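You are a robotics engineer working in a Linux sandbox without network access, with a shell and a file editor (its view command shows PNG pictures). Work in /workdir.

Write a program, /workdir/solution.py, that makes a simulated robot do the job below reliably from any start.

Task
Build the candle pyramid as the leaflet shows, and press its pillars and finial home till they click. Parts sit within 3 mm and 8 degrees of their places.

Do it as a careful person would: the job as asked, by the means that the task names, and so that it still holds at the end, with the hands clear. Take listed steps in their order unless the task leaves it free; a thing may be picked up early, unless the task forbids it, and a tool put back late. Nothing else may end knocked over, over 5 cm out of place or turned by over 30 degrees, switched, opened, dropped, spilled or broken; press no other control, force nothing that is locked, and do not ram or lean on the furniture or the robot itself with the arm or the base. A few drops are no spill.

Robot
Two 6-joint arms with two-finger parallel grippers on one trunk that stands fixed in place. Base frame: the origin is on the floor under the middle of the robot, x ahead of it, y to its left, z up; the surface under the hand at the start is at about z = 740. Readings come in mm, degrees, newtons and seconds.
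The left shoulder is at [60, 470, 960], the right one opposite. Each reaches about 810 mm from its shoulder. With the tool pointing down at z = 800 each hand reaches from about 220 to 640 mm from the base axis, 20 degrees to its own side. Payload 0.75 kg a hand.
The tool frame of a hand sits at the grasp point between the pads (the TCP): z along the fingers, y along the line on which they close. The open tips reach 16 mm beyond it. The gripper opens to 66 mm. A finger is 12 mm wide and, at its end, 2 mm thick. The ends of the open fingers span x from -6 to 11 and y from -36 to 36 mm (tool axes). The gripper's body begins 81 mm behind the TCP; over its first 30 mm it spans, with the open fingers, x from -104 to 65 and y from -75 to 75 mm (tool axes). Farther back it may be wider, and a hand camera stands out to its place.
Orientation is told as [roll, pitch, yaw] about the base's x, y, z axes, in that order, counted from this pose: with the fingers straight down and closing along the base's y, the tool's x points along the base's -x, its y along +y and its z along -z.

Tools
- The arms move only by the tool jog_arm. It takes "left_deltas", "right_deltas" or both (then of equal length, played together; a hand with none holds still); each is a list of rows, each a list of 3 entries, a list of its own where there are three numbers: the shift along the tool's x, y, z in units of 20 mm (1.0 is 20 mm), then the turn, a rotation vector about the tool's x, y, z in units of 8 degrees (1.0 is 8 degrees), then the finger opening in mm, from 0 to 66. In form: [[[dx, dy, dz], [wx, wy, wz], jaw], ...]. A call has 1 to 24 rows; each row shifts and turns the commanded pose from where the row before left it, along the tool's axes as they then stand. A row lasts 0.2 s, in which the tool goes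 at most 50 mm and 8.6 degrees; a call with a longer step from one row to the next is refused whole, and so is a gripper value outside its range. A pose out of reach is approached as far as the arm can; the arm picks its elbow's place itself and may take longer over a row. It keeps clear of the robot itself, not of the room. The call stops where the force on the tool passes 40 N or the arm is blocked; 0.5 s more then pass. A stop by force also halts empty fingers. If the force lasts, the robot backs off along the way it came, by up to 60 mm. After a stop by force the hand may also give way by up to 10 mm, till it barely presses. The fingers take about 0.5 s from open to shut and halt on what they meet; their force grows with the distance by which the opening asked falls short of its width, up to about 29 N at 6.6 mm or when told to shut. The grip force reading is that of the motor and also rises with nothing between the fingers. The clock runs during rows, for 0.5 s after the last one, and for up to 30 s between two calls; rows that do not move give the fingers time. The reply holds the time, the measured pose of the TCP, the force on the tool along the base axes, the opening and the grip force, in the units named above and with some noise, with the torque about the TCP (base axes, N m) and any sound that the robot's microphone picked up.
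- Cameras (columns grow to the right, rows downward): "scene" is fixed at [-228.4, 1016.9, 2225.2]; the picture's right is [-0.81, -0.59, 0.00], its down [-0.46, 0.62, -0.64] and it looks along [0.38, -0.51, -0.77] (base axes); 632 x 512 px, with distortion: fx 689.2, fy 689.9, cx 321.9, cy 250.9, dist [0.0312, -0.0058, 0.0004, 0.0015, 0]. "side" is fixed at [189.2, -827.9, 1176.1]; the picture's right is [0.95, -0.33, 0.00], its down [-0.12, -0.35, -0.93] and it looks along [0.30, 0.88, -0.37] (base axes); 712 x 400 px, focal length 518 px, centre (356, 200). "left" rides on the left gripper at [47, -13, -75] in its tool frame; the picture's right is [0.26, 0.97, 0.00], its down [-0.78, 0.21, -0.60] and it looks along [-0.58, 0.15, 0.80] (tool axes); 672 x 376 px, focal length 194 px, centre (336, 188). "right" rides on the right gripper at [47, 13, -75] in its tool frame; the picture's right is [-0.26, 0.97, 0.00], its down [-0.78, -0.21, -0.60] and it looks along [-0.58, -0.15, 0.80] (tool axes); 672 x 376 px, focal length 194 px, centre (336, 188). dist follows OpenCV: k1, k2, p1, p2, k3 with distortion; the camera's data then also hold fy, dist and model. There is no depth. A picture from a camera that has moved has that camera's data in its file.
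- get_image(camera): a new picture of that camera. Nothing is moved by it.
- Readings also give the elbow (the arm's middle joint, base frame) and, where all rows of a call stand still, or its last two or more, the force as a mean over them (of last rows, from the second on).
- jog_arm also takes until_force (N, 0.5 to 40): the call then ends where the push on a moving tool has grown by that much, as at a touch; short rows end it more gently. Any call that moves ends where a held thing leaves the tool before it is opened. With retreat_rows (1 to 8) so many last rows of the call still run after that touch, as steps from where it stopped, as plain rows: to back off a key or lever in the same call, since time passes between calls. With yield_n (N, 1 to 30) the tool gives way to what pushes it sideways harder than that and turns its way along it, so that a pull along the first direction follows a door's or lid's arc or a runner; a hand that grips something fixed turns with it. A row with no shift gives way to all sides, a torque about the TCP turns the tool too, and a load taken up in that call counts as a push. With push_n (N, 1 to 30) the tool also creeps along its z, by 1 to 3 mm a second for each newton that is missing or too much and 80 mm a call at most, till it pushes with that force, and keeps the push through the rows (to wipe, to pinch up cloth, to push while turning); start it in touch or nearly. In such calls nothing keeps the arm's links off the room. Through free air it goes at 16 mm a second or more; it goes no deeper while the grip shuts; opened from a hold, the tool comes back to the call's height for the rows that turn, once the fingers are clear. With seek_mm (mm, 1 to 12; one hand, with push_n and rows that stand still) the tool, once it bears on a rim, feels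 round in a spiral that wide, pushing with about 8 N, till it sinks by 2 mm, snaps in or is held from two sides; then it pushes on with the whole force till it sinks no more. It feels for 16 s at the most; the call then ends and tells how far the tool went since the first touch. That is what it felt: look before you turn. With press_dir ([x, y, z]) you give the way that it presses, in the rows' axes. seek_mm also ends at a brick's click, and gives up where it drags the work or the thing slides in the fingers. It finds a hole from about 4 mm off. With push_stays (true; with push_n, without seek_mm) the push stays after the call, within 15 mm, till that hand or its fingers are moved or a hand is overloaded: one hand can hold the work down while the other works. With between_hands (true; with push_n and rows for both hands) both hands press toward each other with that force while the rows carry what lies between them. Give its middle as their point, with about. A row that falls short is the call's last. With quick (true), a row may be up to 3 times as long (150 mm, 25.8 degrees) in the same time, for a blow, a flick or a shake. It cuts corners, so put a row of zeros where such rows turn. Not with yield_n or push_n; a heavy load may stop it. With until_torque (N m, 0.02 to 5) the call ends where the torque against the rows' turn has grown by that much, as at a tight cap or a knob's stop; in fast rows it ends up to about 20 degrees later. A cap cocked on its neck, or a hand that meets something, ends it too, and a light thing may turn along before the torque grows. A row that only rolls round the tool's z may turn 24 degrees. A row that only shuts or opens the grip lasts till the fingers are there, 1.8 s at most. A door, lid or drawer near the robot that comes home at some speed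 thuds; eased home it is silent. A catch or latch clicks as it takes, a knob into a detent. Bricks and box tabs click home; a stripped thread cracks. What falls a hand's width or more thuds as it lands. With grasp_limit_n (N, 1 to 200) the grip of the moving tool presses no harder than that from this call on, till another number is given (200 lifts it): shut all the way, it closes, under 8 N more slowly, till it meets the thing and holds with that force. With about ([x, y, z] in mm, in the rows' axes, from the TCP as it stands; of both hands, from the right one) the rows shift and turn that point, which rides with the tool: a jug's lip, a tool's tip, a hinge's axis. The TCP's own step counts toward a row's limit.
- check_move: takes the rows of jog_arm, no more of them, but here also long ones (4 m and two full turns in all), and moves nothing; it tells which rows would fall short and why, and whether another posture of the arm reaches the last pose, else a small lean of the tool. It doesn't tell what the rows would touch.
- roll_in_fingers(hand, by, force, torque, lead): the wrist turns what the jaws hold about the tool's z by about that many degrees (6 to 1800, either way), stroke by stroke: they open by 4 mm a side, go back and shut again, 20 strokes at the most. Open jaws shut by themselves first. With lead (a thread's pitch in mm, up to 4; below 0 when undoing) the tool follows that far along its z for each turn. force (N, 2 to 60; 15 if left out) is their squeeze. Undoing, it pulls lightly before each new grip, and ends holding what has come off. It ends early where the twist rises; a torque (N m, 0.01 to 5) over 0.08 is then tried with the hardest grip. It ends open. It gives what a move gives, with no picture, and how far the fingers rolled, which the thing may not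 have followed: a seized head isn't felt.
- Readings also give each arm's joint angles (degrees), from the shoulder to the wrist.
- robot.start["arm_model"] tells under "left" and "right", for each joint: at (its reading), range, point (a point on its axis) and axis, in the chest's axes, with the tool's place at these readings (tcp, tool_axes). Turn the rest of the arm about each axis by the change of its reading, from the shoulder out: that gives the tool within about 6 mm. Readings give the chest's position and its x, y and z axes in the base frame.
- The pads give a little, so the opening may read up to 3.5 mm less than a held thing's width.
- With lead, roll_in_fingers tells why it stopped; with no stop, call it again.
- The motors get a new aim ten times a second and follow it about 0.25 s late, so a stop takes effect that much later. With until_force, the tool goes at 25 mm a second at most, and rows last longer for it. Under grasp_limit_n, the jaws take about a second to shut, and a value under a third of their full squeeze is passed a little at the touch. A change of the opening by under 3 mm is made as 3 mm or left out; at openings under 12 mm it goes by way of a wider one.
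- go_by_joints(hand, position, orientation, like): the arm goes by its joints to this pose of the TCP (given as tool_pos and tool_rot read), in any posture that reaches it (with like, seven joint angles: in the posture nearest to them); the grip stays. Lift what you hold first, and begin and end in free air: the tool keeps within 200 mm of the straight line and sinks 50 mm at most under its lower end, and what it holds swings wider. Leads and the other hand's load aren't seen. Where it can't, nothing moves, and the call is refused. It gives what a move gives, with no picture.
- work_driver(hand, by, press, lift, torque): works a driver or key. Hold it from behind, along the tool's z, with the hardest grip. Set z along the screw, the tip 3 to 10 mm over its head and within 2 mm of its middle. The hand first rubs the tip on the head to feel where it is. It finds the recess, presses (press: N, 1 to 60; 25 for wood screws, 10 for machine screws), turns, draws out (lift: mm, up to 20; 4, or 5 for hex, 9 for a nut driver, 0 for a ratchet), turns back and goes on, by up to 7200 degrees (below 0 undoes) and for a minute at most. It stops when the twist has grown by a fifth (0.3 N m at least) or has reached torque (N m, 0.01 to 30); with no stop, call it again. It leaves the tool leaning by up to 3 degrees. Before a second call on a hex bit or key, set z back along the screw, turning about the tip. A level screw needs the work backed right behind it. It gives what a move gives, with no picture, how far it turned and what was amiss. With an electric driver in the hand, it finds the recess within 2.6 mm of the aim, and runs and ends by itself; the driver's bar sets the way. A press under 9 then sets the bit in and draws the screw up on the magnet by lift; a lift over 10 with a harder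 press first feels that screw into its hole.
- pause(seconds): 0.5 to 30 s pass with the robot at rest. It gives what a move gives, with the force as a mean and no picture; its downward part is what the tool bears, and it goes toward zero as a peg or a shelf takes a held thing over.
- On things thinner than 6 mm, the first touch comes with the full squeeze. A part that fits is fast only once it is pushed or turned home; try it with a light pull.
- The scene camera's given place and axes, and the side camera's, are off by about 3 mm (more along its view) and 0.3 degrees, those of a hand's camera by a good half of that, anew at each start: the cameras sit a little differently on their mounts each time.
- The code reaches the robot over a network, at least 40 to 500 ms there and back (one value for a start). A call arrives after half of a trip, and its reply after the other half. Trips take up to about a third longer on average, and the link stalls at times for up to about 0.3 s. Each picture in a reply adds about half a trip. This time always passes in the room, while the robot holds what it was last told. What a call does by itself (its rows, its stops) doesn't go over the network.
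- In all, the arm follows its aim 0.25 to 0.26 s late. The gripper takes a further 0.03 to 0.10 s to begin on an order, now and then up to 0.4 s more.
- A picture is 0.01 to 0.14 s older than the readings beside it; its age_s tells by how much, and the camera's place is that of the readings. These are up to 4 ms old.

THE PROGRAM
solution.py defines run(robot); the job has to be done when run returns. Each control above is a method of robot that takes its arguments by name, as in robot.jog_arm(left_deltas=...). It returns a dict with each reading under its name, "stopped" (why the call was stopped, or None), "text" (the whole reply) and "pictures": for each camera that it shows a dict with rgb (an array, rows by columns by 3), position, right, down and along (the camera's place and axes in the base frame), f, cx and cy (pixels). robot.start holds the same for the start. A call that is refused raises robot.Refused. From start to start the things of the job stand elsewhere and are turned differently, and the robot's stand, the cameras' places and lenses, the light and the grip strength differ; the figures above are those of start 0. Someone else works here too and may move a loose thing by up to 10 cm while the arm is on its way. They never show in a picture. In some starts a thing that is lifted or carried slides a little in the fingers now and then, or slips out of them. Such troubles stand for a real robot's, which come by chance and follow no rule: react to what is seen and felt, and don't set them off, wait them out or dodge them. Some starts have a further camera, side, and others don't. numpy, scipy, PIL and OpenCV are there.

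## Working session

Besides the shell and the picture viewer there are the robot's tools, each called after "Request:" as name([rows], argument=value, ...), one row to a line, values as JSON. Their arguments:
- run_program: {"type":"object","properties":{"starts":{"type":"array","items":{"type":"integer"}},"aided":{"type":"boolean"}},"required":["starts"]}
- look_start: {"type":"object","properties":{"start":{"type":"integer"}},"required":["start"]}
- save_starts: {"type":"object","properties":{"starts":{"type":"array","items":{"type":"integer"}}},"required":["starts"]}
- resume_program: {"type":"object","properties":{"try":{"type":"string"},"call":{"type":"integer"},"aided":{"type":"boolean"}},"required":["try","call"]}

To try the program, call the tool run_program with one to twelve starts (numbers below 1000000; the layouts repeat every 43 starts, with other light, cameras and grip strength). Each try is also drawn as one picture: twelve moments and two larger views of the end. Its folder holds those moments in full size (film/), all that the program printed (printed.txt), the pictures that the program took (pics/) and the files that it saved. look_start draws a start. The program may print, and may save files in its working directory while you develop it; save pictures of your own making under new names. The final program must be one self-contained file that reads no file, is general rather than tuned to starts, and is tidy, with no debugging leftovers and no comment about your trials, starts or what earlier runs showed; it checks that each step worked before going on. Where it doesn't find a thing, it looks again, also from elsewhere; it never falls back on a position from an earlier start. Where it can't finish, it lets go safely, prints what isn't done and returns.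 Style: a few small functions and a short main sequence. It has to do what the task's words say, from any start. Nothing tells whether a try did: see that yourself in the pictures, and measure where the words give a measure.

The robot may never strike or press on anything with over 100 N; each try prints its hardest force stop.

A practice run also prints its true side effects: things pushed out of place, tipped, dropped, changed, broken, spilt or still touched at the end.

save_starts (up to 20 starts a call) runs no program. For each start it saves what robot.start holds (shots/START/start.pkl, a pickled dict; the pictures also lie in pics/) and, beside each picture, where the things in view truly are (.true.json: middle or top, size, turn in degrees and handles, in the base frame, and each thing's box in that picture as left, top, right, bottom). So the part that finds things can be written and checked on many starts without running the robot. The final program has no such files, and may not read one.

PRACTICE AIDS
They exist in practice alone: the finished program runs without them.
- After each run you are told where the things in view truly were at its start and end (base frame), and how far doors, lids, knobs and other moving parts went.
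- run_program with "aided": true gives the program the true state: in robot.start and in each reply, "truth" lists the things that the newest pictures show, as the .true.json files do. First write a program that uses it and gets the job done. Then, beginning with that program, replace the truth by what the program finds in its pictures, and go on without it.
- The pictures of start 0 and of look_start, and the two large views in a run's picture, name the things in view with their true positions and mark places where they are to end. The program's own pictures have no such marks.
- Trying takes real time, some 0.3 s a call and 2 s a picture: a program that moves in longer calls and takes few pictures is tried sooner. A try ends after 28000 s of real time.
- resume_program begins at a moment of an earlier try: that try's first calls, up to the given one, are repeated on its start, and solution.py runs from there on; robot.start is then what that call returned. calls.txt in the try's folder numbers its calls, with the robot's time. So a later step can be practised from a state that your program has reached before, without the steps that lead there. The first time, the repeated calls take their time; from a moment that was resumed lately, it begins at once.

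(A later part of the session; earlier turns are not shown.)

```bash
cd /workdir; sed -n 1,370p src/p9_skills.py
```

```text
# ---------------------------------------------------------------- picking and placing

IN_HAND = (0.8, 0.3, 0.8, 1.2, 2.5, 1.2)
PLAY = {"base": (1.2, 1.2, 0, 0, 0, 0.8), "turntable": (0.2, 0.2, 0.1, 0.5, 0.5, 7), "pillar": (0, 0, 0, 0.3, 0.3, 0),
        "yoke": (0.6, 0.6, 0.1, 0.3, 0.3, 0.3), "hub": (0.3, 0.3, 0.1, 1, 1, 7)}
STANDING = ("turntable", "hub", "yoke", "candle")
SETBACKS = 3
PECKS = [(0, 0), (0, 0), (0, 0), (-1, 0), (1, 0), (0, 0), (0, 1), (0, -1), (-1.8, 0), (1.8, 0)]
PRESS_FORCES = (8, 14, 20, 25, 30, 34)


def close_in(shop, plan, part):
    """Bring the open fingers round a part under the camera's eye."""
    arm, grip = plan.arm, plan.grip
    arm.work = part
    arm.failures.append(part.T @ grip.T)
    shop.travel(arm, exits(part.T @ grip.T)[0], grip.opening)
    for distance in (16, 0):
        view = shop.look(arm)
        log("  near", part.kind, view.scores.get(part), step_between(arm.tool.T, part.T @ grip.T))  #dev
        if distance and shop.turn_round(view, part):
            raise Trouble("it lies the other way round")
        if not shop.track(view, part):
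            raise Trouble("it isn't where it was", part)
        arm.grip = grip
        arm.slide(part.T @ grip.T @ shift(0, 0, -distance))
    for allowed in (1.6, 2.2):
        if np.linalg.norm(apply(inverse(arm.tool.T), (part.T @ grip.T)[:3, 3]) * (0.8, 1.2, 0.7)) > allowed:
            arm.slide(part.T @ grip.T)
    log("  close", step_between(np.eye(4), inverse(arm.tool.T) @ part.T @ grip.T))  #dev


def back_off(arm):
    """Open the fingers and draw them back."""
    arm.set_opening(arm.grip.opening)
    arm.held = arm.grip = None
    arm.slide(exits(arm.tool.T)[0])


def grasp(shop, plan, part):
    """Shut the fingers on a part."""
    arm, grip = plan.arm, plan.grip
    if not arm:
        raise Trouble("no grip would do", part)
    close_in(shop, plan, part)
    arm.slipped, arm.setbacks = False, 0
    arm.set_opening(0)
    log("  width", arm.width, arm.grip.width)  #dev
    if arm.empty or abs(arm.width + 1 - grip.width) > 3.5 * grip.play:
        raise Trouble("the grip missed")


def take_hold(shop, arm, part):
    """Take a grasped part to ride with the hand, centred between the fingers."""
    grip, pads = arm.grip, arm.tool.T @ arm.grip.pads
    aside = (inverse(pads) @ part.T @ grip.T @ grip.pads)[1, 3]
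    T = shift(*-aside * pads[:3, 1]) @ part.T @ grip.T @ inverse(grip.held)
    shop.settle(part, arm.tool, T, np.multiply(IN_HAND, grip.play), pads)
    arm.held, part.seat = part, None


def pick(shop, plan, part):
    """Grip a part and lift it."""
    arm, stand, rest = plan.arm, part.parent, part.local
    lift = max(LIFT, ENTRY[part.kind] + 10) if shop.one("base") in part.lineage() else LIFT
    grasp(shop, plan, part)
    take_hold(shop, arm, part)
    start = arm.tool.T
    arm.slide(shift(0, 0, lift) @ start, 90, free=False)
    view = watch(shop, arm)
    if stand and not shop.track(view, stand) and pooled(view.scores, shop.family(stand))[1] < 0.12:
        arm.slide(start, 40, free=False)
        shop.settle(part, stand, stand.T @ rest, np.multiply(NUDGE, 0.3))
        arm.held = None
        raise Trouble("its stand came along", part)
    arm.failures.clear()


def give_up_hold(arm, reason):
    """Stop the step; the held part has to be laid down and gripped anew."""
    arm.setbacks = SETBACKS
    raise Trouble(reason)


def watch(shop, arm, target=None):
    """Look at the held part and at what it is going onto; follow it if it has slid in the fingers."""
    part, pads = arm.held, arm.tool.T @ arm.grip.pads
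    shop.belief.loosen(part, np.multiply(IN_HAND, 0.2), pads)
    before = part.local  #dev
    view = shop.look(arm)
    found = not arm.empty and (shop.track(view, part) or find_in_hand(shop, view, arm))
    arm.slipped |= not found
    if arm.empty:
        raise Trouble("it slipped out of the fingers")
    if target and not found:
        give_up_hold(arm, "it has shifted in the fingers")
    if target and target.kind == "hub" and view.scores.get(target, (0,))[0] < 2 * SEEN:
        give_up_hold(arm, "it hides the hub")
    log("  held", view.scores.get(part), step_between(before @ shift(*part.shape.middle), part.local @ shift(*part.shape.middle)), arm.width, view.scores.get(target))  #dev
    if target and not shop.track(view, target):
        raise Trouble(f"the {target.kind} isn't where it was", target)
    return view


def watch_across(shop, arm):
    """Let the other hand's camera tell how far the held part is from this hand's camera."""
    part, pads = arm.held, arm.tool.T @ arm.grip.pads
    shop.belief.loosen(part, IN_HAND, pads)
    before = inverse(shop.one("base").T) @ part.T  #dev
    with contextlib.suppress(Trouble):
        view = shop.look_across(arm, part.T[:3, 3] + 5 * UP)
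        if view:
            if not shop.track(view, part):
                find_in_hand(shop, view, arm)
            d = step_between(shop.one("base").T @ before, part.T); sight = unit((part.T[:3, 3] - arm.camera.T[:3, 3]) * [1, 1, 0]); M = np.array([sight, np.cross(UP, sight), UP])  #dev
            log("  ACROSS", part.kind, view.scores.get(part), M @ d[:3], M @ d[3:])  #dev


def find_in_hand(shop, view, arm):
    """Find a held part again that has slid or swung far in the fingers."""
    part, pads = arm.held, arm.tool.T @ arm.grip.pads
    swings = [turn("y", angle) for angle in (0, 20, -20, 45, -45)] + [turn("x", angle) for angle in (20, -20)]
    for drop, swing in itertools.product((0, 8, 16), swings):
        T = shift(0, 0, -drop) @ pads @ swing @ inverse(pads) @ part.T
        if shop.try_moved(view, part, inverse(part.T) @ T, SLIP, pads):
            return True
    return False


def hand_over(shop, giver, seats):
    """Let the other hand take a roughly held vane, by its root if it can then put it in; returns that hand."""
    part, taker = giver.held, shop.other(giver)
    obstacles, hold = shop.obstacles(part), giver.grip.but(held=inverse(part.local))
    plan = plan_onward(taker, part, seats, obstacles, hold)
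    if plan.cost > AWKWARD:
        plan = plan_relay(taker, hold)
    log("  onward", taker.side, round(plan.cost, 2), plan.arm and (plan.grip.width, (plan.grip.T @ plan.grip.pads)[:3, 3], plan.grip.T[:3, 2], hands_apart(hold, plan.grip)))  #dev
    meeting = plan_meeting(giver, taker, plan.grip, obstacles) if plan.cost < AWKWARD + 2 else None
    if meeting is None:
        give_up_hold(giver, "the hands can't meet")
    shop.travel(giver, meeting @ hold.held)
    watch(shop, giver)
    shop.belief.loosen(giver.tool, (3, 3, 3, 1, 1, 1))
    grasp(shop, plan, part)
    take_hold(shop, taker, part)
    shop.belief.loosen(part, np.multiply(IN_HAND, 1.5), taker.tool.T @ plan.grip.pads)
    taker.failures.clear()
    giver.held = None
    back_off(giver)
    view = shop.look(giver)
    shop.track(view, part)
    log("  given", view.scores.get(part))  #dev
    watch(shop, taker)
    return taker


def carry(shop, arm, places, target):
    """Bring the held part over the place that suits the hold best; returns its index and the part's turn there."""
    part = arm.held
    height = ENTRY[part.kind] + HOVER if target else LIFT
    visits = Visits(arm, arm.grip.but(T=inverse(part.local)), part, equal_poses(part, places), height)
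    end = visits.best(shop.obstacles(part))[1]
    if end is None:
        return None
    k = min(range(len(places)), key=lambda k: np.linalg.norm(places[k][:3, 3] - end[:3, 3]))
    log("  carry", k, arm.joints_for(end @ inverse(part.local)).round())  #dev
    shop.travel(arm, end @ shift(0, 0, height) @ inverse(part.local))
    watch(shop, arm, target)
    return k, inverse(places[k]) @ end


def feel(shop, arm, target, mouth):
    """Use a blocked part's touch on the rim of its mouth to tell how far away its foot is; returns whether it is there."""
    part, belief = arm.held, shop.belief
    unsettle(shop)
    belief.loosen(part, (1.5, 0.3, 1.5, 0.5, 1.5, 0.5), arm.tool.T @ arm.grip.pads)
    belief.loosen(arm.tool, (0.5, 0.5, 0.5, 0.2, 0.2, 0.2))
    before = (inverse(mouth()) @ part.T)[:3, 3]  #dev
    watch(shop, arm, target)
    foot, gap = part.T[:3, 3], (part.T - mouth())[2, 3]
    seen = (inverse(mouth()) @ part.T)[:3, 3]  #dev
    if -2.5 < gap < 4.5:
        belief.measure((belief.sensitivity(part, foot) - belief.sensitivity(target, foot))[2], -gap, 0.5)
    log("  FELT", part.kind, before, seen, (inverse(mouth()) @ part.T)[:3, 3], inverse(mouth())[:3, :3] @ unit(foot - arm.camera.T[:3, 3]))  #dev
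    belief.loosen(arm.tool, (0.5, 0.5, 0.5, 0.2, 0.2, 0.2))
    return -2.5 < gap < 4.5


def thread(shop, arm, target, place, height, last):
    """Get the held part into the mouth of a hole that lies this high over its place, in light pecks.

    A peck goes down in stages, each with the lag that shows a block. Through the last mouth it goes to the bottom.
    """
    part, on_rim = arm.held, True
    stages = [(4, 2.6), (8.5, 3.5)] if height > 12 else [(4, 2.6)]
    stages += [(height + 2.5, 8 if part.kind in PRESS_GRIPS else 6)] * last

    def mouth():
        return place() @ shift(0, 0, height)

    def move(aim, speed=80, free=False):
        """Move the part's foot to this offset from the mouth; returns by how much it misses that."""
        goal = shift(*aim) @ mouth()
        if np.linalg.norm((goal - part.T)[:2, 3]) > 12:
            raise Trouble("its place has moved")
        arm.slide(goal @ inverse(part.local), speed, free)
        log("  at", aim, step_between(goal, part.T), arm.force)  #dev
        return part.T[:3, 3] - goal[:3, 3]
    for peck, (ahead, across) in enumerate(PECKS):
        sight = unit((part.T[:3, 3] - arm.camera.T[:3, 3]) * [1, 1, 0])
        aim = ahead * sight + across * np.cross(UP, sight)
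        for tries, rise in enumerate((8, 4, 3.6, 3.2, 3.2, 3.2)):
            miss = move(aim + UP * rise, free=rise + height > ENTRY[part.kind])
            if tries < 2:
                watch(shop, arm, target)
                if not tries and (peck in (2, 5) or not on_rim and peck < 2):
                    watch_across(shop, arm)
                miss = (part.T - mouth())[:3, 3] - aim
            if tries and np.linalg.norm(miss[:2]) < 0.45 + 0.1 * tries:
                break
        if all(move(aim - UP * depth, 40)[2] < lag for depth, lag in stages):
            return
        log("  BLOCKED", part.kind, (ahead, across), round((part.T - mouth())[2, 3], 1))  #dev
        on_rim = feel(shop, arm, target, mouth)
    raise Trouble("it doesn't go in")


def let_go(shop, arm, part):
    """Leave a part where it is taken to be; returns whether it is then seen there."""
    arm.held = None
    back_off(arm)
    view = shop.look(arm)
    seen = shop.track(view, part)
    log("  left", view.scores.get(part), seen)  #dev
    return seen


def unsettle(shop):
    """Allow for the pyramid having been moved a little by a touch."""
    for body in shop.family(shop.one("base")):
        shop.belief.loosen(body, PLAY.get(body.kind, np.zeros(6)))


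def holder(shop, part):
    return next((arm for arm in shop.arms if arm.held is part), None)


def set_down(shop, part, *choices):
    """Take a held part to a place on the table from the first list that will do, or else put it down as it is held."""
    arm = holder(shop, part)
    for places in (*choices, places_as_held(shop, part)):
        if chosen := places and carry(shop, arm, places, None):
            break
    else:
        raise Trouble("there is no place to put it down")
    place = places[chosen[0]] @ chosen[1]
    arm.slide(shift(0, 0, 6) @ place @ inverse(part.local), 80)
    arm.slide(shift(0, 0, -3) @ place @ inverse(part.local), 40, free=False)
    shop.settle(part, None, part.T, (1, 1, 1, 3, 3, 3), shift(*part.middle))
    if not let_go(shop, arm, part):
        raise Trouble("it didn't stay where it was put", part)


def free_spots(shop, part):
    """A few spots for a part that are well clear of the other things."""
    xy = np.mgrid[300:620:20, -480:481:20].reshape(2, -1).T
    others = np.vstack([apply(body.T, body.shape.skin(8)[0]) for body in shop.bodies if body is not part])
    room = cKDTree(others[others[:, 2] > BOARD_Z + 1, :2]).query(xy)[0] - part.shape.radius
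    ways = 0.9 * part.shape.radius * (np.array(list(np.ndindex(3, 3))) - 1)
    floors = [floor_heights(shop.bodies, xy + way) for way in ways]
    room[(np.ptp(floors, axis=0) > 0) | (floors[4] > BOARD_Z) | ~shop.on_table(xy, part.shape.radius + 15)] = -1
    worth = np.minimum(room, 50) + np.minimum(np.linalg.norm(xy - shop.one("base").T[:2, 3], axis=1), 260) / 3
    worth -= np.linalg.norm(xy - part.middle[:2], axis=1) / 15 + np.abs(xy[:, 0] - 420) / 10
    if arm := holder(shop, part):
        worth -= np.maximum(np.linalg.norm(xy - arm.stand.T[:2, 3], axis=1) - 460, 0) / 2
    spots = []
    for _ in range(3):
        k = np.where(room > 4, worth, -np.inf).argmax()
        spots += [shift(*xy[k], floors[4][k])] if room[k] > 4 else []
        room[np.linalg.norm(xy - xy[k], axis=1) < 90] = -1
    return spots


def resting_places(shop, part):
    """Poses in which a part could be put down and would stay."""
    places = [spot @ T for spot in free_spots(shop, part) for T in resting_poses(part.kind, 45)]
    if part.kind == "vane":
        return [T for T in places if T[2, 1] < -0.95]
    return [T for T in places if (T[2, 2] > 0.99) == (part.kind in STANDING) or part.kind == "finial"]


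def places_as_held(shop, part):
    """Poses in which a held part or the fingertips would just touch the table, with the hand pointing down."""
    places = []
    for heading, tilt, roll in itertools.product(range(0, 360, 45), (0, 25), (-35, 0, 35)):
        tool = tool_pose(0, 0, 0, heading, tilt) @ turn("x", roll)
        T = tool @ part.local
        low = min(apply(T, part.shape.vertices)[:, 2].min(), apply(tool, hand_shape(40).vertices)[:, 2].min() - 4)
        places.append(shift(*-apply(T, part.shape.middle)[:2], -low) @ T)
    return [spot @ T for spot in free_spots(shop, part) for T in places]


def obstacles_with(shop, part, *more):
    """All known things but a part, and these further ones."""
    return Obstacles([body for body in shop.bodies if body is not part] + list(more))


def plan_aside(shop, part, places, *more):
    """The best plan for laying a part in one of some places, by any grip, if these further things stood in the way."""
    return plan_transfer(shop.arms, part, places, obstacles_with(shop, part, *more), ANY_GRIPS[part.kind])


def handy_places(shop, part, places, seats=None):
    """Those places from which a part is easily taken to one of some seats, or else picked up beside the pyramid."""
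    obstacles = shop.obstacles(part) if seats else obstacles_with(shop, part, Body("pyramid", shop.one("base").T))
    grips = [grip for grip in passing_grips() if grip.cost < 0.5] if part.kind == "vane" else None
    costs = [plan_transfer(shop.arms, Body(part.kind, T), seats or [T], obstacles, grips).cost for T in places]
    return [T for T, cost in zip(places, costs) if cost < min(min(costs) + 1.5, AWKWARD)]


def lay_handier(shop, part, seats):
    """Lay a part down so that it can better be taken to one of some seats; returns whether there was such a way."""
    places = resting_places(shop, part)
    handy = handy_places(shop, part, places, seats)
    for options, limit in ((handy, AWKWARD + 2), (places, 2 * AWKWARD), ([part.T], np.inf)) if handy else ():
        plan = plan_aside(shop, part, options)
        log("  handier", part.kind, len(options), "of", len(places), round(plan.cost, 2), plan.arm and plan.grip.width)  #dev
        if plan.cost < limit:
            pick(shop, plan, part)
            set_down(shop, part, handy, places)
            return True
    return False


def stand_up(shop, part):
    """Stand a lying part on its foot, or else lay it handier for that."""
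    places = [T for T in resting_places(shop, part) if T[2, 2] > 0.99]
    plan = plan_aside(shop, part, places)
    log("  stand up", round(plan.cost, 2), plan.arm and (plan.arm.side, (plan.grip.T @ plan.grip.pads)[:3, 3], plan.grip.T[:3, 2]))  #dev
    if plan.cost < AWKWARD or not lay_handier(shop, part, places):
        pick(shop, plan, part)
        set_down(shop, part, places)


def hemmed_in(shop, part):
    """Whether a loose part can be taken now, but hardly once the pyramid stands beside it."""
    base = shop.one("base")
    if part.parent or np.linalg.norm(part.middle - base.middle) > 240:
        return False
    places = resting_places(shop, part)
    now, later = (plan_aside(shop, part, places, *more).cost for more in ([], [Body("pyramid", base.T)]))
    return later > max(now + 2, AWKWARD)


def lay_aside(shop, part):
    """Lay a part somewhere that is well clear of the other things."""
    places = resting_places(shop, part)
    handy = handy_places(shop, part, places)
    if not holder(shop, part):
        plan = plan_aside(shop, part, handy) if handy else Plan()
        pick(shop, plan if plan.cost < AWKWARD else plan_aside(shop, part, places), part)
    set_down(shop, part, handy, places)


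def clear_way(shop, part):
    """Lay aside a thing that keeps the hands from a part; returns whether there was such a thing."""
    loose = [body for body in shop.bodies if body.kind in SEATS and body.seat is None and body is not part]
    for other in sorted(loose, key=lambda body: np.linalg.norm(body.middle - part.middle))[:4]:
        if (plan_transfer(shop.arms, part, [part.T], shop.obstacles(part, other), ANY_GRIPS[part.kind]).arm
                and plan_aside(shop, other, resting_places(shop, other)).arm):
```

```bash
cd /workdir; sed -n 370,730p src/p9_skills.py
```

```text
                and plan_aside(shop, other, resting_places(shop, other)).arm):
            log("  clear", other.kind)  #dev
            lay_aside(shop, other)
            return True
    return False


# ---------------------------------------------------------------- the pyramid

HANDY, AWKWARD, TRIES = 4.5, 7.0, 8
SEAT = 15.8
YOKE_TOP = TABLE_Z + SEAT + 124
SEATS = {
    "turntable": ("base", [shift(0, 0, SEAT)]),
    "fir": ("turntable", [shift(0, 0, PLATE) @ FIGURE_SOCKETS[0]]),
    "toadstool": ("turntable", [shift(0, 0, PLATE) @ FIGURE_SOCKETS[1]]),
    "snowman": ("turntable", [shift(0, 0, PLATE) @ FIGURE_SOCKETS[2]]),
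    "candle": ("base", [shift(*at, SEAT) for at in CUPS]),
    "pillar": ("base", [shift(*at, SEAT) for at in PILLAR_SOCKETS]),
    "yoke": ("base", [shift(0, 0, SEAT + 114)]),
    "spindle": ("turntable", [shift(0, 0, PLATE)]),
    "hub": ("spindle", [shift(0, 0, 121.7)]),
    "vane": ("hub", [shift(0, 0, 19) @ slot for slot in SLOTS]),
    "finial": ("hub", [shift(0, 0, 19)]),
}


def seat_pose(shop, kind, k):
    """Where a part of this kind belongs, as the things that hold it now stand."""
    parent, seats = SEATS[kind]
    T = shop.one(parent).T @ seats[k]
    if kind == "yoke":
        a, b = (apply(pillar.T, UP * 114) for pillar in sorted(shop.all("pillar"), key=lambda pillar: pillar.seat))
        return shift(*(a + b) / 2) @ turn("z", bearing(a - b))
    if kind == "spindle":
        axis = apply(shop.one("yoke").T, UP * 5) - T[:3, 3]
        return pose(T[:3, 3], Rotation.align_vectors([axis], [T[:3, 2]])[0].as_matrix() @ T[:3, :3])
    return T


def free_seats(shop, kind):
    return [k for k in range(len(SEATS[kind][1])) if all(part.seat != k for part in shop.all(kind))]


def sits(shop, part, k):
    """Whether a part is where it belongs."""
    x, y, z = apply(inverse(seat_pose(shop, part.kind, k)), part.T[:3, 3])
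    tilt = angle_between(seat_pose(shop, part.kind, k)[:3, 2], part.T[:3, 2])
    log("SITS", part.kind, np.array([x, y, z, tilt]))  #dev
    return math.hypot(x, y) < 2.5 and z < (5 if part.kind in PRESS_GRIPS else 2.5) and tilt < 6.5


def seat_poses(shop, kind):
    return [seat_pose(shop, kind, k) for k in free_seats(shop, kind)]


def best_plan(shop, parts):
    """The part that is best taken to a free seat next, and the plan for it."""
    seats = seat_poses(shop, parts[0].kind)
    plans = [(part, plan_transfer(shop.arms, part, seats, shop.obstacles(part))) for part in parts]
    return min(plans, key=lambda option: option[1].cost)


def turn_rotor(shop, cost):
    """Turn the rotor to where the next step, whose cost this tells, isn't awkward; returns whether there was such a way."""
    hub = shop.one("hub")
    vanes = [vane for vane in shop.all("vane") if vane.seat is not None]
    for angle in (30, -30, 60, -60, 90, -90, 120, -120, 150, -150, 180) if vanes else ():
        with turned_by(hub, angle):
            if cost() > AWKWARD:
                continue
        step = float(np.clip(angle, -60, 60))
        spin = hub.T @ turn("z", step) @ inverse(hub.T)
        plans = [(vane, plan_transfer(shop.arms, vane, [spin @ vane.T], shop.obstacles(*vanes), ROOT_GRIPS))
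                 for vane in vanes]
        vane, plan = min(plans, key=lambda option: option[1].cost)
        log("  rotor", angle, plan.cost)  #dev
        if plan.arm:
            close_in(shop, plan, vane)
            arm = plan.arm
            arm.set_opening(plan.grip.width + 4)
            arc = [hub.T @ turn("z", share * step) @ vane.local @ plan.grip.T for share in np.linspace(0, 1, 9)[1:]]
            arm.follow([arm.joints_for(T) for T in arc], 40, free=False)
            hub.local = hub.local @ turn("z", step)
            unsettle(shop)
            back_off(arm)
            shop.track(shop.look(arm), hub)
            return True
    return False


def plan_passing(shop, vanes, grips):
    """The vane that is best picked up by one of these grips for the other hand to take, and the plan for that."""
    def sequel(grip):
        return 0.0 if grip in passing_grips() else min(1 + plan_relay(None, grip).cost / 2, 5)
    plans = [(vane, plan_transfer(shop.arms, vane, [vane.T], shop.obstacles(vane), grips, sequel)) for vane in vanes]
    vane, plan = min(plans, key=lambda option: option[1].cost, default=(None, Plan()))
    log("PASS", len(grips), round(plan.cost, 2), plan.arm and (plan.arm.side, plan.grip.width, (plan.grip.T @ plan.grip.pads)[:3, 3], (vane.T @ plan.grip.T)[:3, 2], plan.grip.play))  #dev
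    return vane, plan


def take_vane(shop, vanes):
    """Pick up one of these vanes, or else turn the rotor for that; returns whether there was a way.

    Vanes that are easily passed on go first, while there is a choice of slots for the other hand.
    """
    def onward(arm):
        return plan_onward(arm, vanes[0], seat_poses(shop, "vane"), shop.obstacles(*vanes)).cost
    passed, passing = plan_passing(shop, [vane for vane in vanes if not vane.parent], passing_grips())
    if passing.cost < HANDY and onward(shop.other(passing.arm)) < HANDY:
        vane, plan = passed, passing
    else:
        vane, plan = best_plan(shop, vanes)
        log("PLAN vane", plan.arm and plan.arm.side, round(plan.cost, 2), *([(plan.grip.T @ plan.grip.pads)[:3, 3], plan.grip.T[:3, 2], plan.arm.joints_for(vane.T @ plan.grip.T).round()] if plan.arm else []))  #dev
    if plan.cost > AWKWARD:
        if turn_rotor(shop, lambda: best_plan(shop, vanes)[1].cost):
            return True
        vane, plan = plan_passing(shop, vanes, [grip.but(rough=True) for grip in ANY_GRIPS["vane"]])
        takers = [plan.arm] if plan.arm else []
        if passing.cost < plan.cost:
            vane, plan, takers = passed, passing, [shop.other(passing.arm), passing.arm]
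        for taker in takers:
            if onward(taker) < AWKWARD:
                break
            if turn_rotor(shop, functools.partial(onward, taker)):
                return True
    if plan.arm:
        pick(shop, plan, vane)
    return plan.arm is not None


def take_next(shop, parts):
    """Pick up one of these like parts, or else make one handier to take; returns whether there was a way."""
    kind = parts[0].kind
    if kind == "vane":
        return take_vane(shop, parts)
    if kind == "finial" and parts[0].T[2, 2] < 0.9:
        stand_up(shop, parts[0])
        return True
    part, plan = best_plan(shop, parts)
    log("PLAN", kind, plan.arm and plan.arm.side, round(plan.cost, 2), *([(plan.grip.T @ plan.grip.pads)[:3, 3], plan.grip.T[:3, 2], plan.arm.joints_for(part.T @ plan.grip.T).round()] if plan.arm else []))  #dev
    if plan.cost > AWKWARD and any(lay_handier(shop, other, seat_poses(shop, kind)) for other in parts):
        return True
    if plan.arm:
        pick(shop, plan, part)
    return plan.arm is not None


def put_in(shop, arm):
    """Put the held part into a free seat, or else lay it down."""
    part, entry = arm.held, ENTRY[arm.held.kind]
    target, free = shop.one(SEATS[part.kind][0]), free_seats(shop, part.kind)
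    for _ in range(3):
        if part.kind == "vane" and arm.grip.rough and arm.setbacks < SETBACKS:
            arm = hand_over(shop, arm, seat_poses(shop, part.kind))
    chosen = not arm.grip.rough and arm.setbacks < SETBACKS and carry(shop, arm, seat_poses(shop, part.kind), target)
    if not chosen:
        return lay_aside(shop, part)
    k, spin = free[chosen[0]], chosen[1]

    def place():
        return seat_pose(shop, part.kind, k) @ spin
    if part.kind == "spindle":
        thread(shop, arm, shop.one("yoke"), place, entry, last=False)
    thread(shop, arm, target, place, 19.5 if part.kind == "spindle" else entry, last=True)
    proud = 1.5 * (part.kind in PRESS_GRIPS and not part.clicked)
    lean = 0.4 if part.kind in ("spindle", "yoke") else 1.5
    shop.settle(part, shop.one("yoke") if part.kind == "spindle" else target, place() @ shift(0, 0, proud),
                (0.4, 0.4, 1 + proud / 2, lean, lean, lean), place() @ shift(0, 0, entry))
    unsettle(shop)
    if not let_go(shop, arm, part):
        raise Trouble("it didn't stay in its place", part)
    if not sits(shop, part, k):
        raise Trouble("it doesn't sit right")
    part.seat = k


def fit_part(shop, parts):
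    """Put one of these like parts into its place, unless it is there already."""
    if not any(arm.held for arm in shop.arms):
        for part, k in itertools.product(parts, free_seats(shop, parts[0].kind)):
            if shop.one("base") in part.lineage() and sits(shop, part, k):
                part.seat = k
                return
        if not (take_next(shop, parts) or clear_way(shop, parts[0])):
            raise Trouble("no grip would do", parts[0])
    for arm in [arm for arm in shop.arms if arm.held]:
        if arm.held in parts:
            put_in(shop, arm)
        else:
            lay_aside(shop, arm.held)


def press_home(shop, part):
    """Press a pillar or the finial down till it clicks."""
    plan = plan_transfer(shop.arms, part, [part.T], shop.obstacles(part), PRESS_GRIPS[part.kind])
    log("PRESS", part.kind, plan.arm and plan.arm.side, round(plan.cost, 2), *([plan.grip.T[:3, 2], plan.arm.joints_for(part.T @ plan.grip.T).round()] if plan.arm else []))  #dev
    if not plan.arm:
        raise Trouble("no grip would do")
    arm = plan.arm
    close_in(shop, plan, part)
    shop.belief.loosen(part, (0.4, 0.4, 2, 1, 1, 0))
    unsettle(shop)
    arm.set_opening(0 if part.kind == "pillar" else 5)
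    log("  width", arm.width)  #dev
    if arm.width > EMPTY:
        arm.push_down(PRESS_FORCES, 9)
    back_off(arm)
    shop.track(shop.look(arm), part)
    sits(shop, part, part.seat)  #dev
    if not part.clicked:
        raise Trouble("it didn't click")


def base_spot(shop):
    """A place for the base that both arms reach well, and to which it can be slid clear of the other things."""
    xy = np.mgrid[330:600:6, -120:140:6].reshape(2, -1).T
    xy = xy[shop.on_table(xy, 102)]
    ways = np.linspace(xy, shop.one("base").T[:2, 3], 8, endpoint=False)
    cost = sum((np.maximum(np.linalg.norm(xy - SHOULDERS[side][:2], axis=1) - easy, 0) / 50) ** 2
               for side, easy in (("left", 520), ("right", 560)))
    for body in shop.bodies:
        if body.kind != "base":
            gaps = cKDTree(apply(body.T, body.shape.skin(8)[0])[:, :2]).query(ways)[0] - 98
            cost += 10 * np.maximum(10 - gaps.min(0), 0) + (body.kind not in SUPPORTS) * np.maximum(60 - gaps[0], 0) / 20
    return xy[cost.argmin()]


def place_base(shop, base):
    """Slide the base, which is too heavy to lift at arm's length, to where both arms can build on it."""
    spot = base_spot(shop)
    if np.linalg.norm(base.T[:2, 3] - spot) > 20 or abs(bearing(base.T[:3, 0]) % 180 - 135) > 25:
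        places = [shift(*spot, TABLE_Z) @ turn("z", yaw) for yaw in (-45, -37, -53)]
        plan = plan_transfer(shop.arms, base, places, shop.obstacles(base))
        grasp(shop, plan, base)
        arm, hold = plan.arm, inverse(base.T) @ plan.arm.tool.T
        end = min(equal_poses(base, places), key=lambda T: strain(arm.joints_for(T @ hold)))
        log("  slide", arm.side, step_between(base.T, end), arm.joints_for(end @ hold).round())  #dev
        try:
            arm.slide(shift(0, 0, 4) @ end @ hold, 80, free=False)
        finally:
            shop.settle(base, None, laid_flat(arm.tool.T @ inverse(hold)), np.multiply(FLAT, (0.3, 0.3, 1, 1, 1, 2)))
        log("  slid", step_between(end @ hold, arm.tool.T), arm.force)  #dev
        if not let_go(shop, arm, base):
            raise Trouble("it didn't stay where it was put", base)
    base.seat = 0


def next_step(shop):
    """The first step of the leaflet that isn't done: its name, a function and what that works on."""
    base = shop.one("base")
    if len(shop.family(base)) == 1:
        if base.seat is None:
            return "the base", place_base, base
        for part in shop.all("vane") + shop.all("finial") if not holder(shop, shop.one("turntable")) else ():
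            if holder(shop, part) or hemmed_in(shop, part):
                return "making room for the pyramid", lay_aside, part
    for kind in SEATS:
        if kind in DEV.get("skip", ()):  #dev
            continue  #dev
        loose = [part for part in shop.all(kind) if part.seat is None]
        for part in shop.all(kind):
            if kind in PRESS_GRIPS and part.seat is not None and not part.clicked:
                return f"the click of {kind} {len(shop.all(kind)) - len(loose)}", press_home, part
        if loose:
            return f"{kind} {len(shop.all(kind)) - len(loose) + 1}", fit_part, loose
    return None


def recover(shop, suspect):
    """Get the hands clear after some trouble, and look for what may have got lost."""
    suspects = [suspect] if suspect and not holder(shop, suspect) else []
    for arm in sorted(shop.arms, key=lambda arm: arm.held is not None):
        with contextlib.suppress(Trouble):
            if arm.held and arm.empty:
                suspects.append(arm.held)
                shop.lose(arm.held)
                arm.held = None
            if arm.held:
                arm.setbacks += 1
                threaded = arm.held.kind == "spindle" and np.linalg.norm((arm.held.T - shop.one("base").T)[:2, 3]) < 20
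                arm.slide(shift(0, 0, max(25, threaded * (YOKE_TOP + 12 - arm.held.T[2, 3]))) @ arm.tool.T, 80, free=False)
            elif arm.grip:
                back_off(arm)
    for body in suspects:
        shop.look_again(body)


def build(shop):
    """Work through the leaflet; returns the name of the step that couldn't be done, if any."""
    tries = collections.Counter()
    while step := next_step(shop):
        name, action, subject = step
        tries[name] += 0.5
        dev_step(shop, name)  #dev
        if tries[name] > TRIES or not shop.find_missing():
            return name
        try:
            action(shop, subject)
        except Trouble as trouble:
            log("TROUBLE", name, trouble)  #dev
            tries[name] += 0.5
            recover(shop, trouble.suspect)
    return None


def inspect(shop):
    """Look at the pyramid from all round; returns the parts that aren't seen in their places."""
    parts = [body for body in shop.things if body.kind in SEATS and body.seat is not None]
    shares = collections.defaultdict(list)
    for view in shop.look_at(shop.one("base").T[:3, 3] + UP * 110, 210, shop.arms):
        for kind in ("turntable", "hub"):
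            shop.track(view, shop.one(kind))
        for part, (count, share) in matches(view, shop.around(view.arm), parts).items():
            shares[part] += [share] if count >= SEEN else []
    log("INSPECT", [(part.kind, np.round(shares[part], 2)) for part in parts])  #dev
    return [part for part in parts if max(shares[part], default=1) < BORNE_OUT or not sits(shop, part, part.seat)]


def mend(shop):
    """Put back small parts that have come out of place; returns what is still amiss, if anything."""
    amiss = inspect(shop)
    if amiss and all(part.kind in ("fir", "toadstool", "snowman", "candle", "vane") for part in amiss):
        for part in amiss:
            part.seat = None
            shop.look_again(part)
        if undone := build(shop):
            return undone
        amiss = inspect(shop)
    return ", ".join(f"the seat of a {part.kind}" for part in amiss)


def clear_hands(shop):
    """Lay down what is still held, and take the hands away."""
    for arm in shop.arms:
        with contextlib.suppress(Trouble):
            if arm.held:
                lay_aside(shop, arm.held)
        with contextlib.suppress(Trouble):
            if arm.grip:
                back_off(arm)
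        with contextlib.suppress(Trouble):
            shop.go(arm, own_side(arm, *PARKED))


def find_things(shop):
    """Survey the table, if need be again from elsewhere; returns whether that worked."""
    for offset in ((0, 0, 0, 0, 0), (-20, 30, 30, 10, 5)):
        with contextlib.suppress(Trouble):
            shop.survey(offset)
            return shop.find_missing()
    return False


def run(robot):
    shop = Workshop(robot)
    undone = build(shop) or mend(shop) if find_things(shop) else "finding all the parts"
    clear_hands(shop)
    print(f"Not done: {undone}, and what comes after." if undone else "The pyramid is built.")
```

```bash
cd /workdir; cat src/p4_view.py
```

```text
# ---------------------------------------------------------------- pictures

SAMPLE_GAP = 2.5
LIT_TABLE = np.array([175, 185, 162])
TABLE_MIDDLE, TABLE_REACH = (510, 0), (280, 660)
SEARCH = np.arange(-8.0, 8.1, 0.5)


def colour_features(rgb):
    r, g, b = np.moveaxis(np.log(rgb + 10.0), -1, 0)
    return np.stack([(r + g + b) / 3, r - g, b - g], -1)


def colour_table():
    """For 64 levels of red, green and blue: how well each colour class explains them (0 to 1)."""
    features = colour_features(np.moveaxis(np.mgrid[2:256:4, 2:256:4, 2:256:4], 0, -1).reshape(-1, 3))
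    fit = np.zeros((len(features), BLACK + 1), np.float32)
    for colour, mean, root in COLOURS:
        z = (features - mean) @ np.array(root)
        fit[:, colour] += abs(np.linalg.det(root)) * (1 + (z * z).sum(1) / 6) ** -4.5
    return (fit / (fit.max(1, keepdims=True) + 0.01)) ** 0.7


def lenient_table():
    """The colour table for the two sides of an edge: wood may shine, and holes and the room may have any colour."""
    fit = np.c_[COLOUR_FIT, np.full(len(COLOUR_FIT), 0.55, np.float32)]
    fit[:, HOLE] = np.maximum(fit[:, HOLE], 0.5)
    for colour, like, share in ((BLADE, WHITE, 0.6), (WOOD, BLADE, 0.7), (ROOM, TABLE, 1)):
        fit[:, colour] = np.maximum(fit[:, colour], share * fit[:, like])
    return fit


def table_gain(pictures):
    """The colour gain that gives the lit table, which fills most of the work area, its usual colour."""
    spots, samples = np.mgrid[280:680:6, -600:600:6, TABLE_Z:TABLE_Z + 1].reshape(3, -1).T, []
    for view in map(View, pictures):
        uv = view.project(spots)
        u, v = uv[view.inside(uv) & (np.linalg.norm(spots - view.T[:3, 3], axis=1) < 450)].astype(int).T
        samples.append(view.rgb[v, u])
    rgb = np.vstack(samples)
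    rgb = rgb[colour_features(rgb)[:, 0] > 4.5]
    chroma = colour_features(rgb)[:, 1:]
    table = rgb[np.linalg.norm(chroma - np.median(chroma, 0), axis=1) < 0.08]
    low, high = np.percentile(table.sum(1), (50, 85))
    return LIT_TABLE / np.median(table[(table.sum(1) >= low) & (table.sum(1) <= high)], 0)


def camera_pose(picture):
    axes = np.array([picture[k] for k in ("right", "down", "along")]).T
    return pose(picture["position"], Rotation.from_matrix(axes).as_matrix())


class View:
    """One picture of a hand camera, and the camera's pose."""

    def __init__(self, picture, gain=1.0):
        self.rgb = picture["rgb"].astype(np.float32) * np.float32(gain)
        self.f, self.centre = picture["f"], np.array([picture["cx"], picture["cy"]]) - PIXEL_OFFSET
        self.size = np.array(self.rgb.shape[1::-1])
        self.T = camera_pose(picture)
        level = np.minimum(cv2.GaussianBlur(self.rgb, (0, 0), 0.6), 255).astype(np.int32) // 4
        self.code = (level[..., 0] * 64 + level[..., 1]) * 64 + level[..., 2]

    def pixels(self, points):
        """Pixels of points in the camera's frame."""
        return self.centre + self.f * points[..., :2] / np.maximum(points[..., 2:], 1.0)

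    def project(self, points):
        return self.pixels(apply(inverse(self.T), points))

    def rays(self, uv):
        return np.c_[(uv - self.centre) / self.f, np.ones(len(uv))] @ self.T[:3, :3].T

    def inside(self, uv, margin=2):
        return ((uv > margin) & (uv < self.size - 1 - margin)).all(-1)

    def agreement(self, uv, colour, lenient=False):
        """How well the pixels at uv show these colours (0 to 1)."""
        u, v = (np.clip(uv[..., k] + 0.5, 0, self.size[k] - 1).astype(int) for k in (0, 1))
        return (LENIENT_FIT if lenient else COLOUR_FIT)[self.code[v, u], colour]

    def cast(self, uv, bodies):
        """What the model shows at these pixels: depth, body index (-1: none), colour and normal."""
        rays = self.rays(uv)
        depth = np.where(rays[:, 2] < -0.01, (TABLE_Z - 0.3 - self.T[2, 3]) / np.minimum(rays[:, 2], -0.01), 1e5)
        owner, colour, normal = np.full(len(uv), -1), np.full(len(uv), TABLE), np.tile(UP, (len(uv), 1))
        for i, body in enumerate(bodies):
            corners = apply(inverse(self.T) @ body.T, body.shape.corners)
            box = self.pixels(corners)
            low, high = box.min(1), box.max(1)
            behind = corners[..., 2].min(1) < 1
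            low[behind], high[behind] = -1e9, 1e9
            near = np.flatnonzero(((uv > low.min(0)) & (uv < high.max(0))).all(1))
            if not len(near):
                continue
            origin, local = apply(inverse(body.T), self.T[:3, 3]), rays[near] @ body.T[:3, :3]
            u, v = uv[near].T
            within = (u > low[:, :1]) & (u < high[:, :1]) & (v > low[:, 1:]) & (v < high[:, 1:])
            for k in np.flatnonzero(within.any(1)):
                t, n = body.shape.cast(origin, local[within[k]], k)
                index = near[within[k]]
                closer = t < depth[index]
                index = index[closer]
                depth[index], owner[index], colour[index] = t[closer], i, body.shape.colours[k]
                normal[index] = n[closer] @ body.T[:3, :3].T
        return depth, owner, colour, normal

    def paint(self, bodies):
        """A quick picture of the colours that the model expects."""
        canvas = np.full(self.code.shape, TABLE, np.uint8)
        solids = [(colour, apply(body.T, rings.reshape(-1, 3))) for body in bodies for colour, rings in body.shape.solids]
        for colour, points in sorted(solids, key=lambda solid: solid[1][:, 2].max()):
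            points = apply(inverse(self.T), points)
            if points[:, 2].max() > 5:
                hull = cv2.convexHull(np.clip(self.pixels(points) * 4, -1e5, 1e5).astype(np.int32))
                cv2.fillConvexPoly(canvas, hull, int(colour), shift=2)
        return canvas

    def outline(self, body):
        """Evenly spaced points on a body's silhouette and creases, with their directions (camera frame)."""
        T = inverse(self.T) @ body.T
        a, b, first, second = np.moveaxis(body.shape.edges, 1, 0)
        eye = inverse(T)[:3, 3] - a
        front = np.c_[(eye * first).sum(1), (eye * second).sum(1)] > 0
        index = np.flatnonzero((front[:, 0] != front[:, 1]) | (front[:, 0] & body.shape.sharp))
        a, b = apply(T, a[index]), apply(T, b[index])
        pieces = np.ceil(np.linalg.norm(b - a, axis=1) / 10 + 1e-9).astype(int)
        edge = np.repeat(np.arange(len(index)), pieces)
        start = (np.arange(len(edge)) - (np.cumsum(pieces) - pieces)[edge]) / pieces[edge]
        p, q = (a[edge] + (b - a)[edge] * s[:, None] for s in (start, start + 1 / pieces[edge]))
        seen = (np.minimum(p[:, 2], q[:, 2]) > 15) & (self.inside(self.pixels(p)) | self.inside(self.pixels(q)))
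        ends = np.r_[0, np.cumsum(np.linalg.norm(self.pixels(q) - self.pixels(p), axis=1) * seen)]
        at = np.arange(SAMPLE_GAP / 2, ends[-1], SAMPLE_GAP)
        piece = np.searchsorted(ends, at) - 1
        edge = edge[piece]
        along = start[piece] + (at - ends[piece]) / np.diff(ends)[piece] / pieces[edge]
        return a[edge] + (b - a)[edge] * along[:, None], unit(b - a)[edge], np.c_[index[edge], along]


class Edges:
    """The edges of some bodies that the model expects to be visible in a view."""

    def __init__(self, view, bodies, wanted):
        outlines = [view.outline(bodies[i]) for i in wanted]
        self.body = np.repeat(wanted, [len(o[0]) for o in outlines])
        points, tangents, self.source = (np.concatenate(column) for column in zip(*outlines))
        self.uv, self.depth, self.points = view.pixels(points), points[:, 2], apply(view.T, points)
        self.across = unit((view.pixels(points + 0.1 * tangents) - self.uv)[:, ::-1] * [1, -1])
        self.keep(view.inside(self.uv, 4) & (view.cast(self.uv, bodies)[0] > self.depth - 0.4))
        sides = np.concatenate([self.uv - 0.9 * self.across, self.uv + 0.9 * self.across])
        depth, owner, colour, normal = view.cast(sides, bodies)
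        ground = view.T[:2, 3] + view.rays(sides)[:, :2] * depth[:, None]
        colour[(owner < 0) & (np.abs(ground - TABLE_MIDDLE) > TABLE_REACH).any(1)] = ROOM
        owner, colour, normal = (x.reshape(2, len(self.uv), *x.shape[1:]) for x in (owner, colour, normal))
        self.colour, self.owner, self.lit = colour.T, owner.T, normal[1, :, 2] - normal[0, :, 2]
        crease = ((normal[0] * normal[1]).sum(1) < 0.6) & (colour[0] != BLACK)
        self.keep(((colour[0] != colour[1]) | crease) & (self.owner == self.body[:, None]).any(1))
        finger = np.array([body.kind.endswith("finger") for body in bodies] + [False])
        self.keep(finger[self.body] | ~finger[self.owner].any(1))

    def keep(self, mask):
        self.__dict__ = {name: value[mask] for name, value in vars(self).items()}

    def evidence(self, view, scale=1.0):
        """For each edge and each offset across it: how much the picture looks like this edge there."""
        scale = np.reshape(scale, (-1, 1))
        across = (scale * self.across)[:, None]
        uv = (self.uv[:, None] + SEARCH[:, None] * across).astype(np.float32)
        along = (0.8 * across[..., ::-1] * [1, -1]).astype(np.float32)
        line = sum(cv2.remap(view.rgb, uv + k * along, None, cv2.INTER_CUBIC, borderMode=cv2.BORDER_REPLICATE)
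                   for k in (-1, 0, 1)) / 3
        change = line[:, 3:] + line[:, 2:-1] - line[:, 1:-2] - line[:, :-3]
        slope = np.linalg.norm(change, axis=2) / 3
        left, peak, right = slope[:, :-2], slope[:, 1:-1], slope[:, 2:]
        is_peak = (peak >= left) & (peak > right)
        offset = SEARCH[2:-3] + 0.25 + 0.25 * (left - right) / np.minimum(left - 2 * peak + right, -1e-6) * is_peak
        contrast = peak / (line[:, 2:-3].mean(2) + 50)
        strength = is_peak * contrast ** 2 / (contrast ** 2 + 0.1 ** 2)
        for side, sign in enumerate((-1, 1)):
            beside = self.uv[:, None] + (offset + 1.4 * sign)[..., None] * across
            strength *= 0.06 + view.agreement(beside, self.colour[:, side, None], lenient=True)
        same = self.colour[:, 0] == self.colour[:, 1]
        brighter = np.where(same, np.tanh(3 * self.lit), np.tanh(4 * np.diff(LIGHTNESS[self.colour])[:, 0]))
        brighter *= (self.colour != ROOM).all(1)
        agrees = brighter[:, None] * change[:, 1:-1].sum(2) / (3 ** 1.5 * peak + 1e-6)
        return offset * scale, strength * np.clip(0.8 + agrees, 0.05, 1) * np.where(same, 0.6, 1)[:, None]

    def pull(self, view):
        """Pixels by which each edge moves across itself per mm that its point moves in the base frame."""
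        tilt = -(self.across * (self.uv - view.centre)).sum(1) / view.f
        return view.f / self.depth[:, None] * np.c_[self.across, tilt] @ view.T[:3, :3].T

    def jacobian(self, view, centre):
        """Pixels per mm and degree of a step of the edges' body about this centre."""
        pull = self.pull(view)
        return np.c_[pull, np.cross(self.points - centre, pull) * np.pi / 180]


def soft_match(offset, strength, expected, sigma):
    """The likeliest miss of each edge from its expected offset, and the trust in it."""
    miss = offset - expected[:, None]
    weight = strength * np.exp(-0.5 * (miss / np.reshape(sigma, (-1, 1))) ** 2)
    total = weight.sum(1)
    return (weight * miss).sum(1) / (total + 1e-9), total / (total + 0.15)
```

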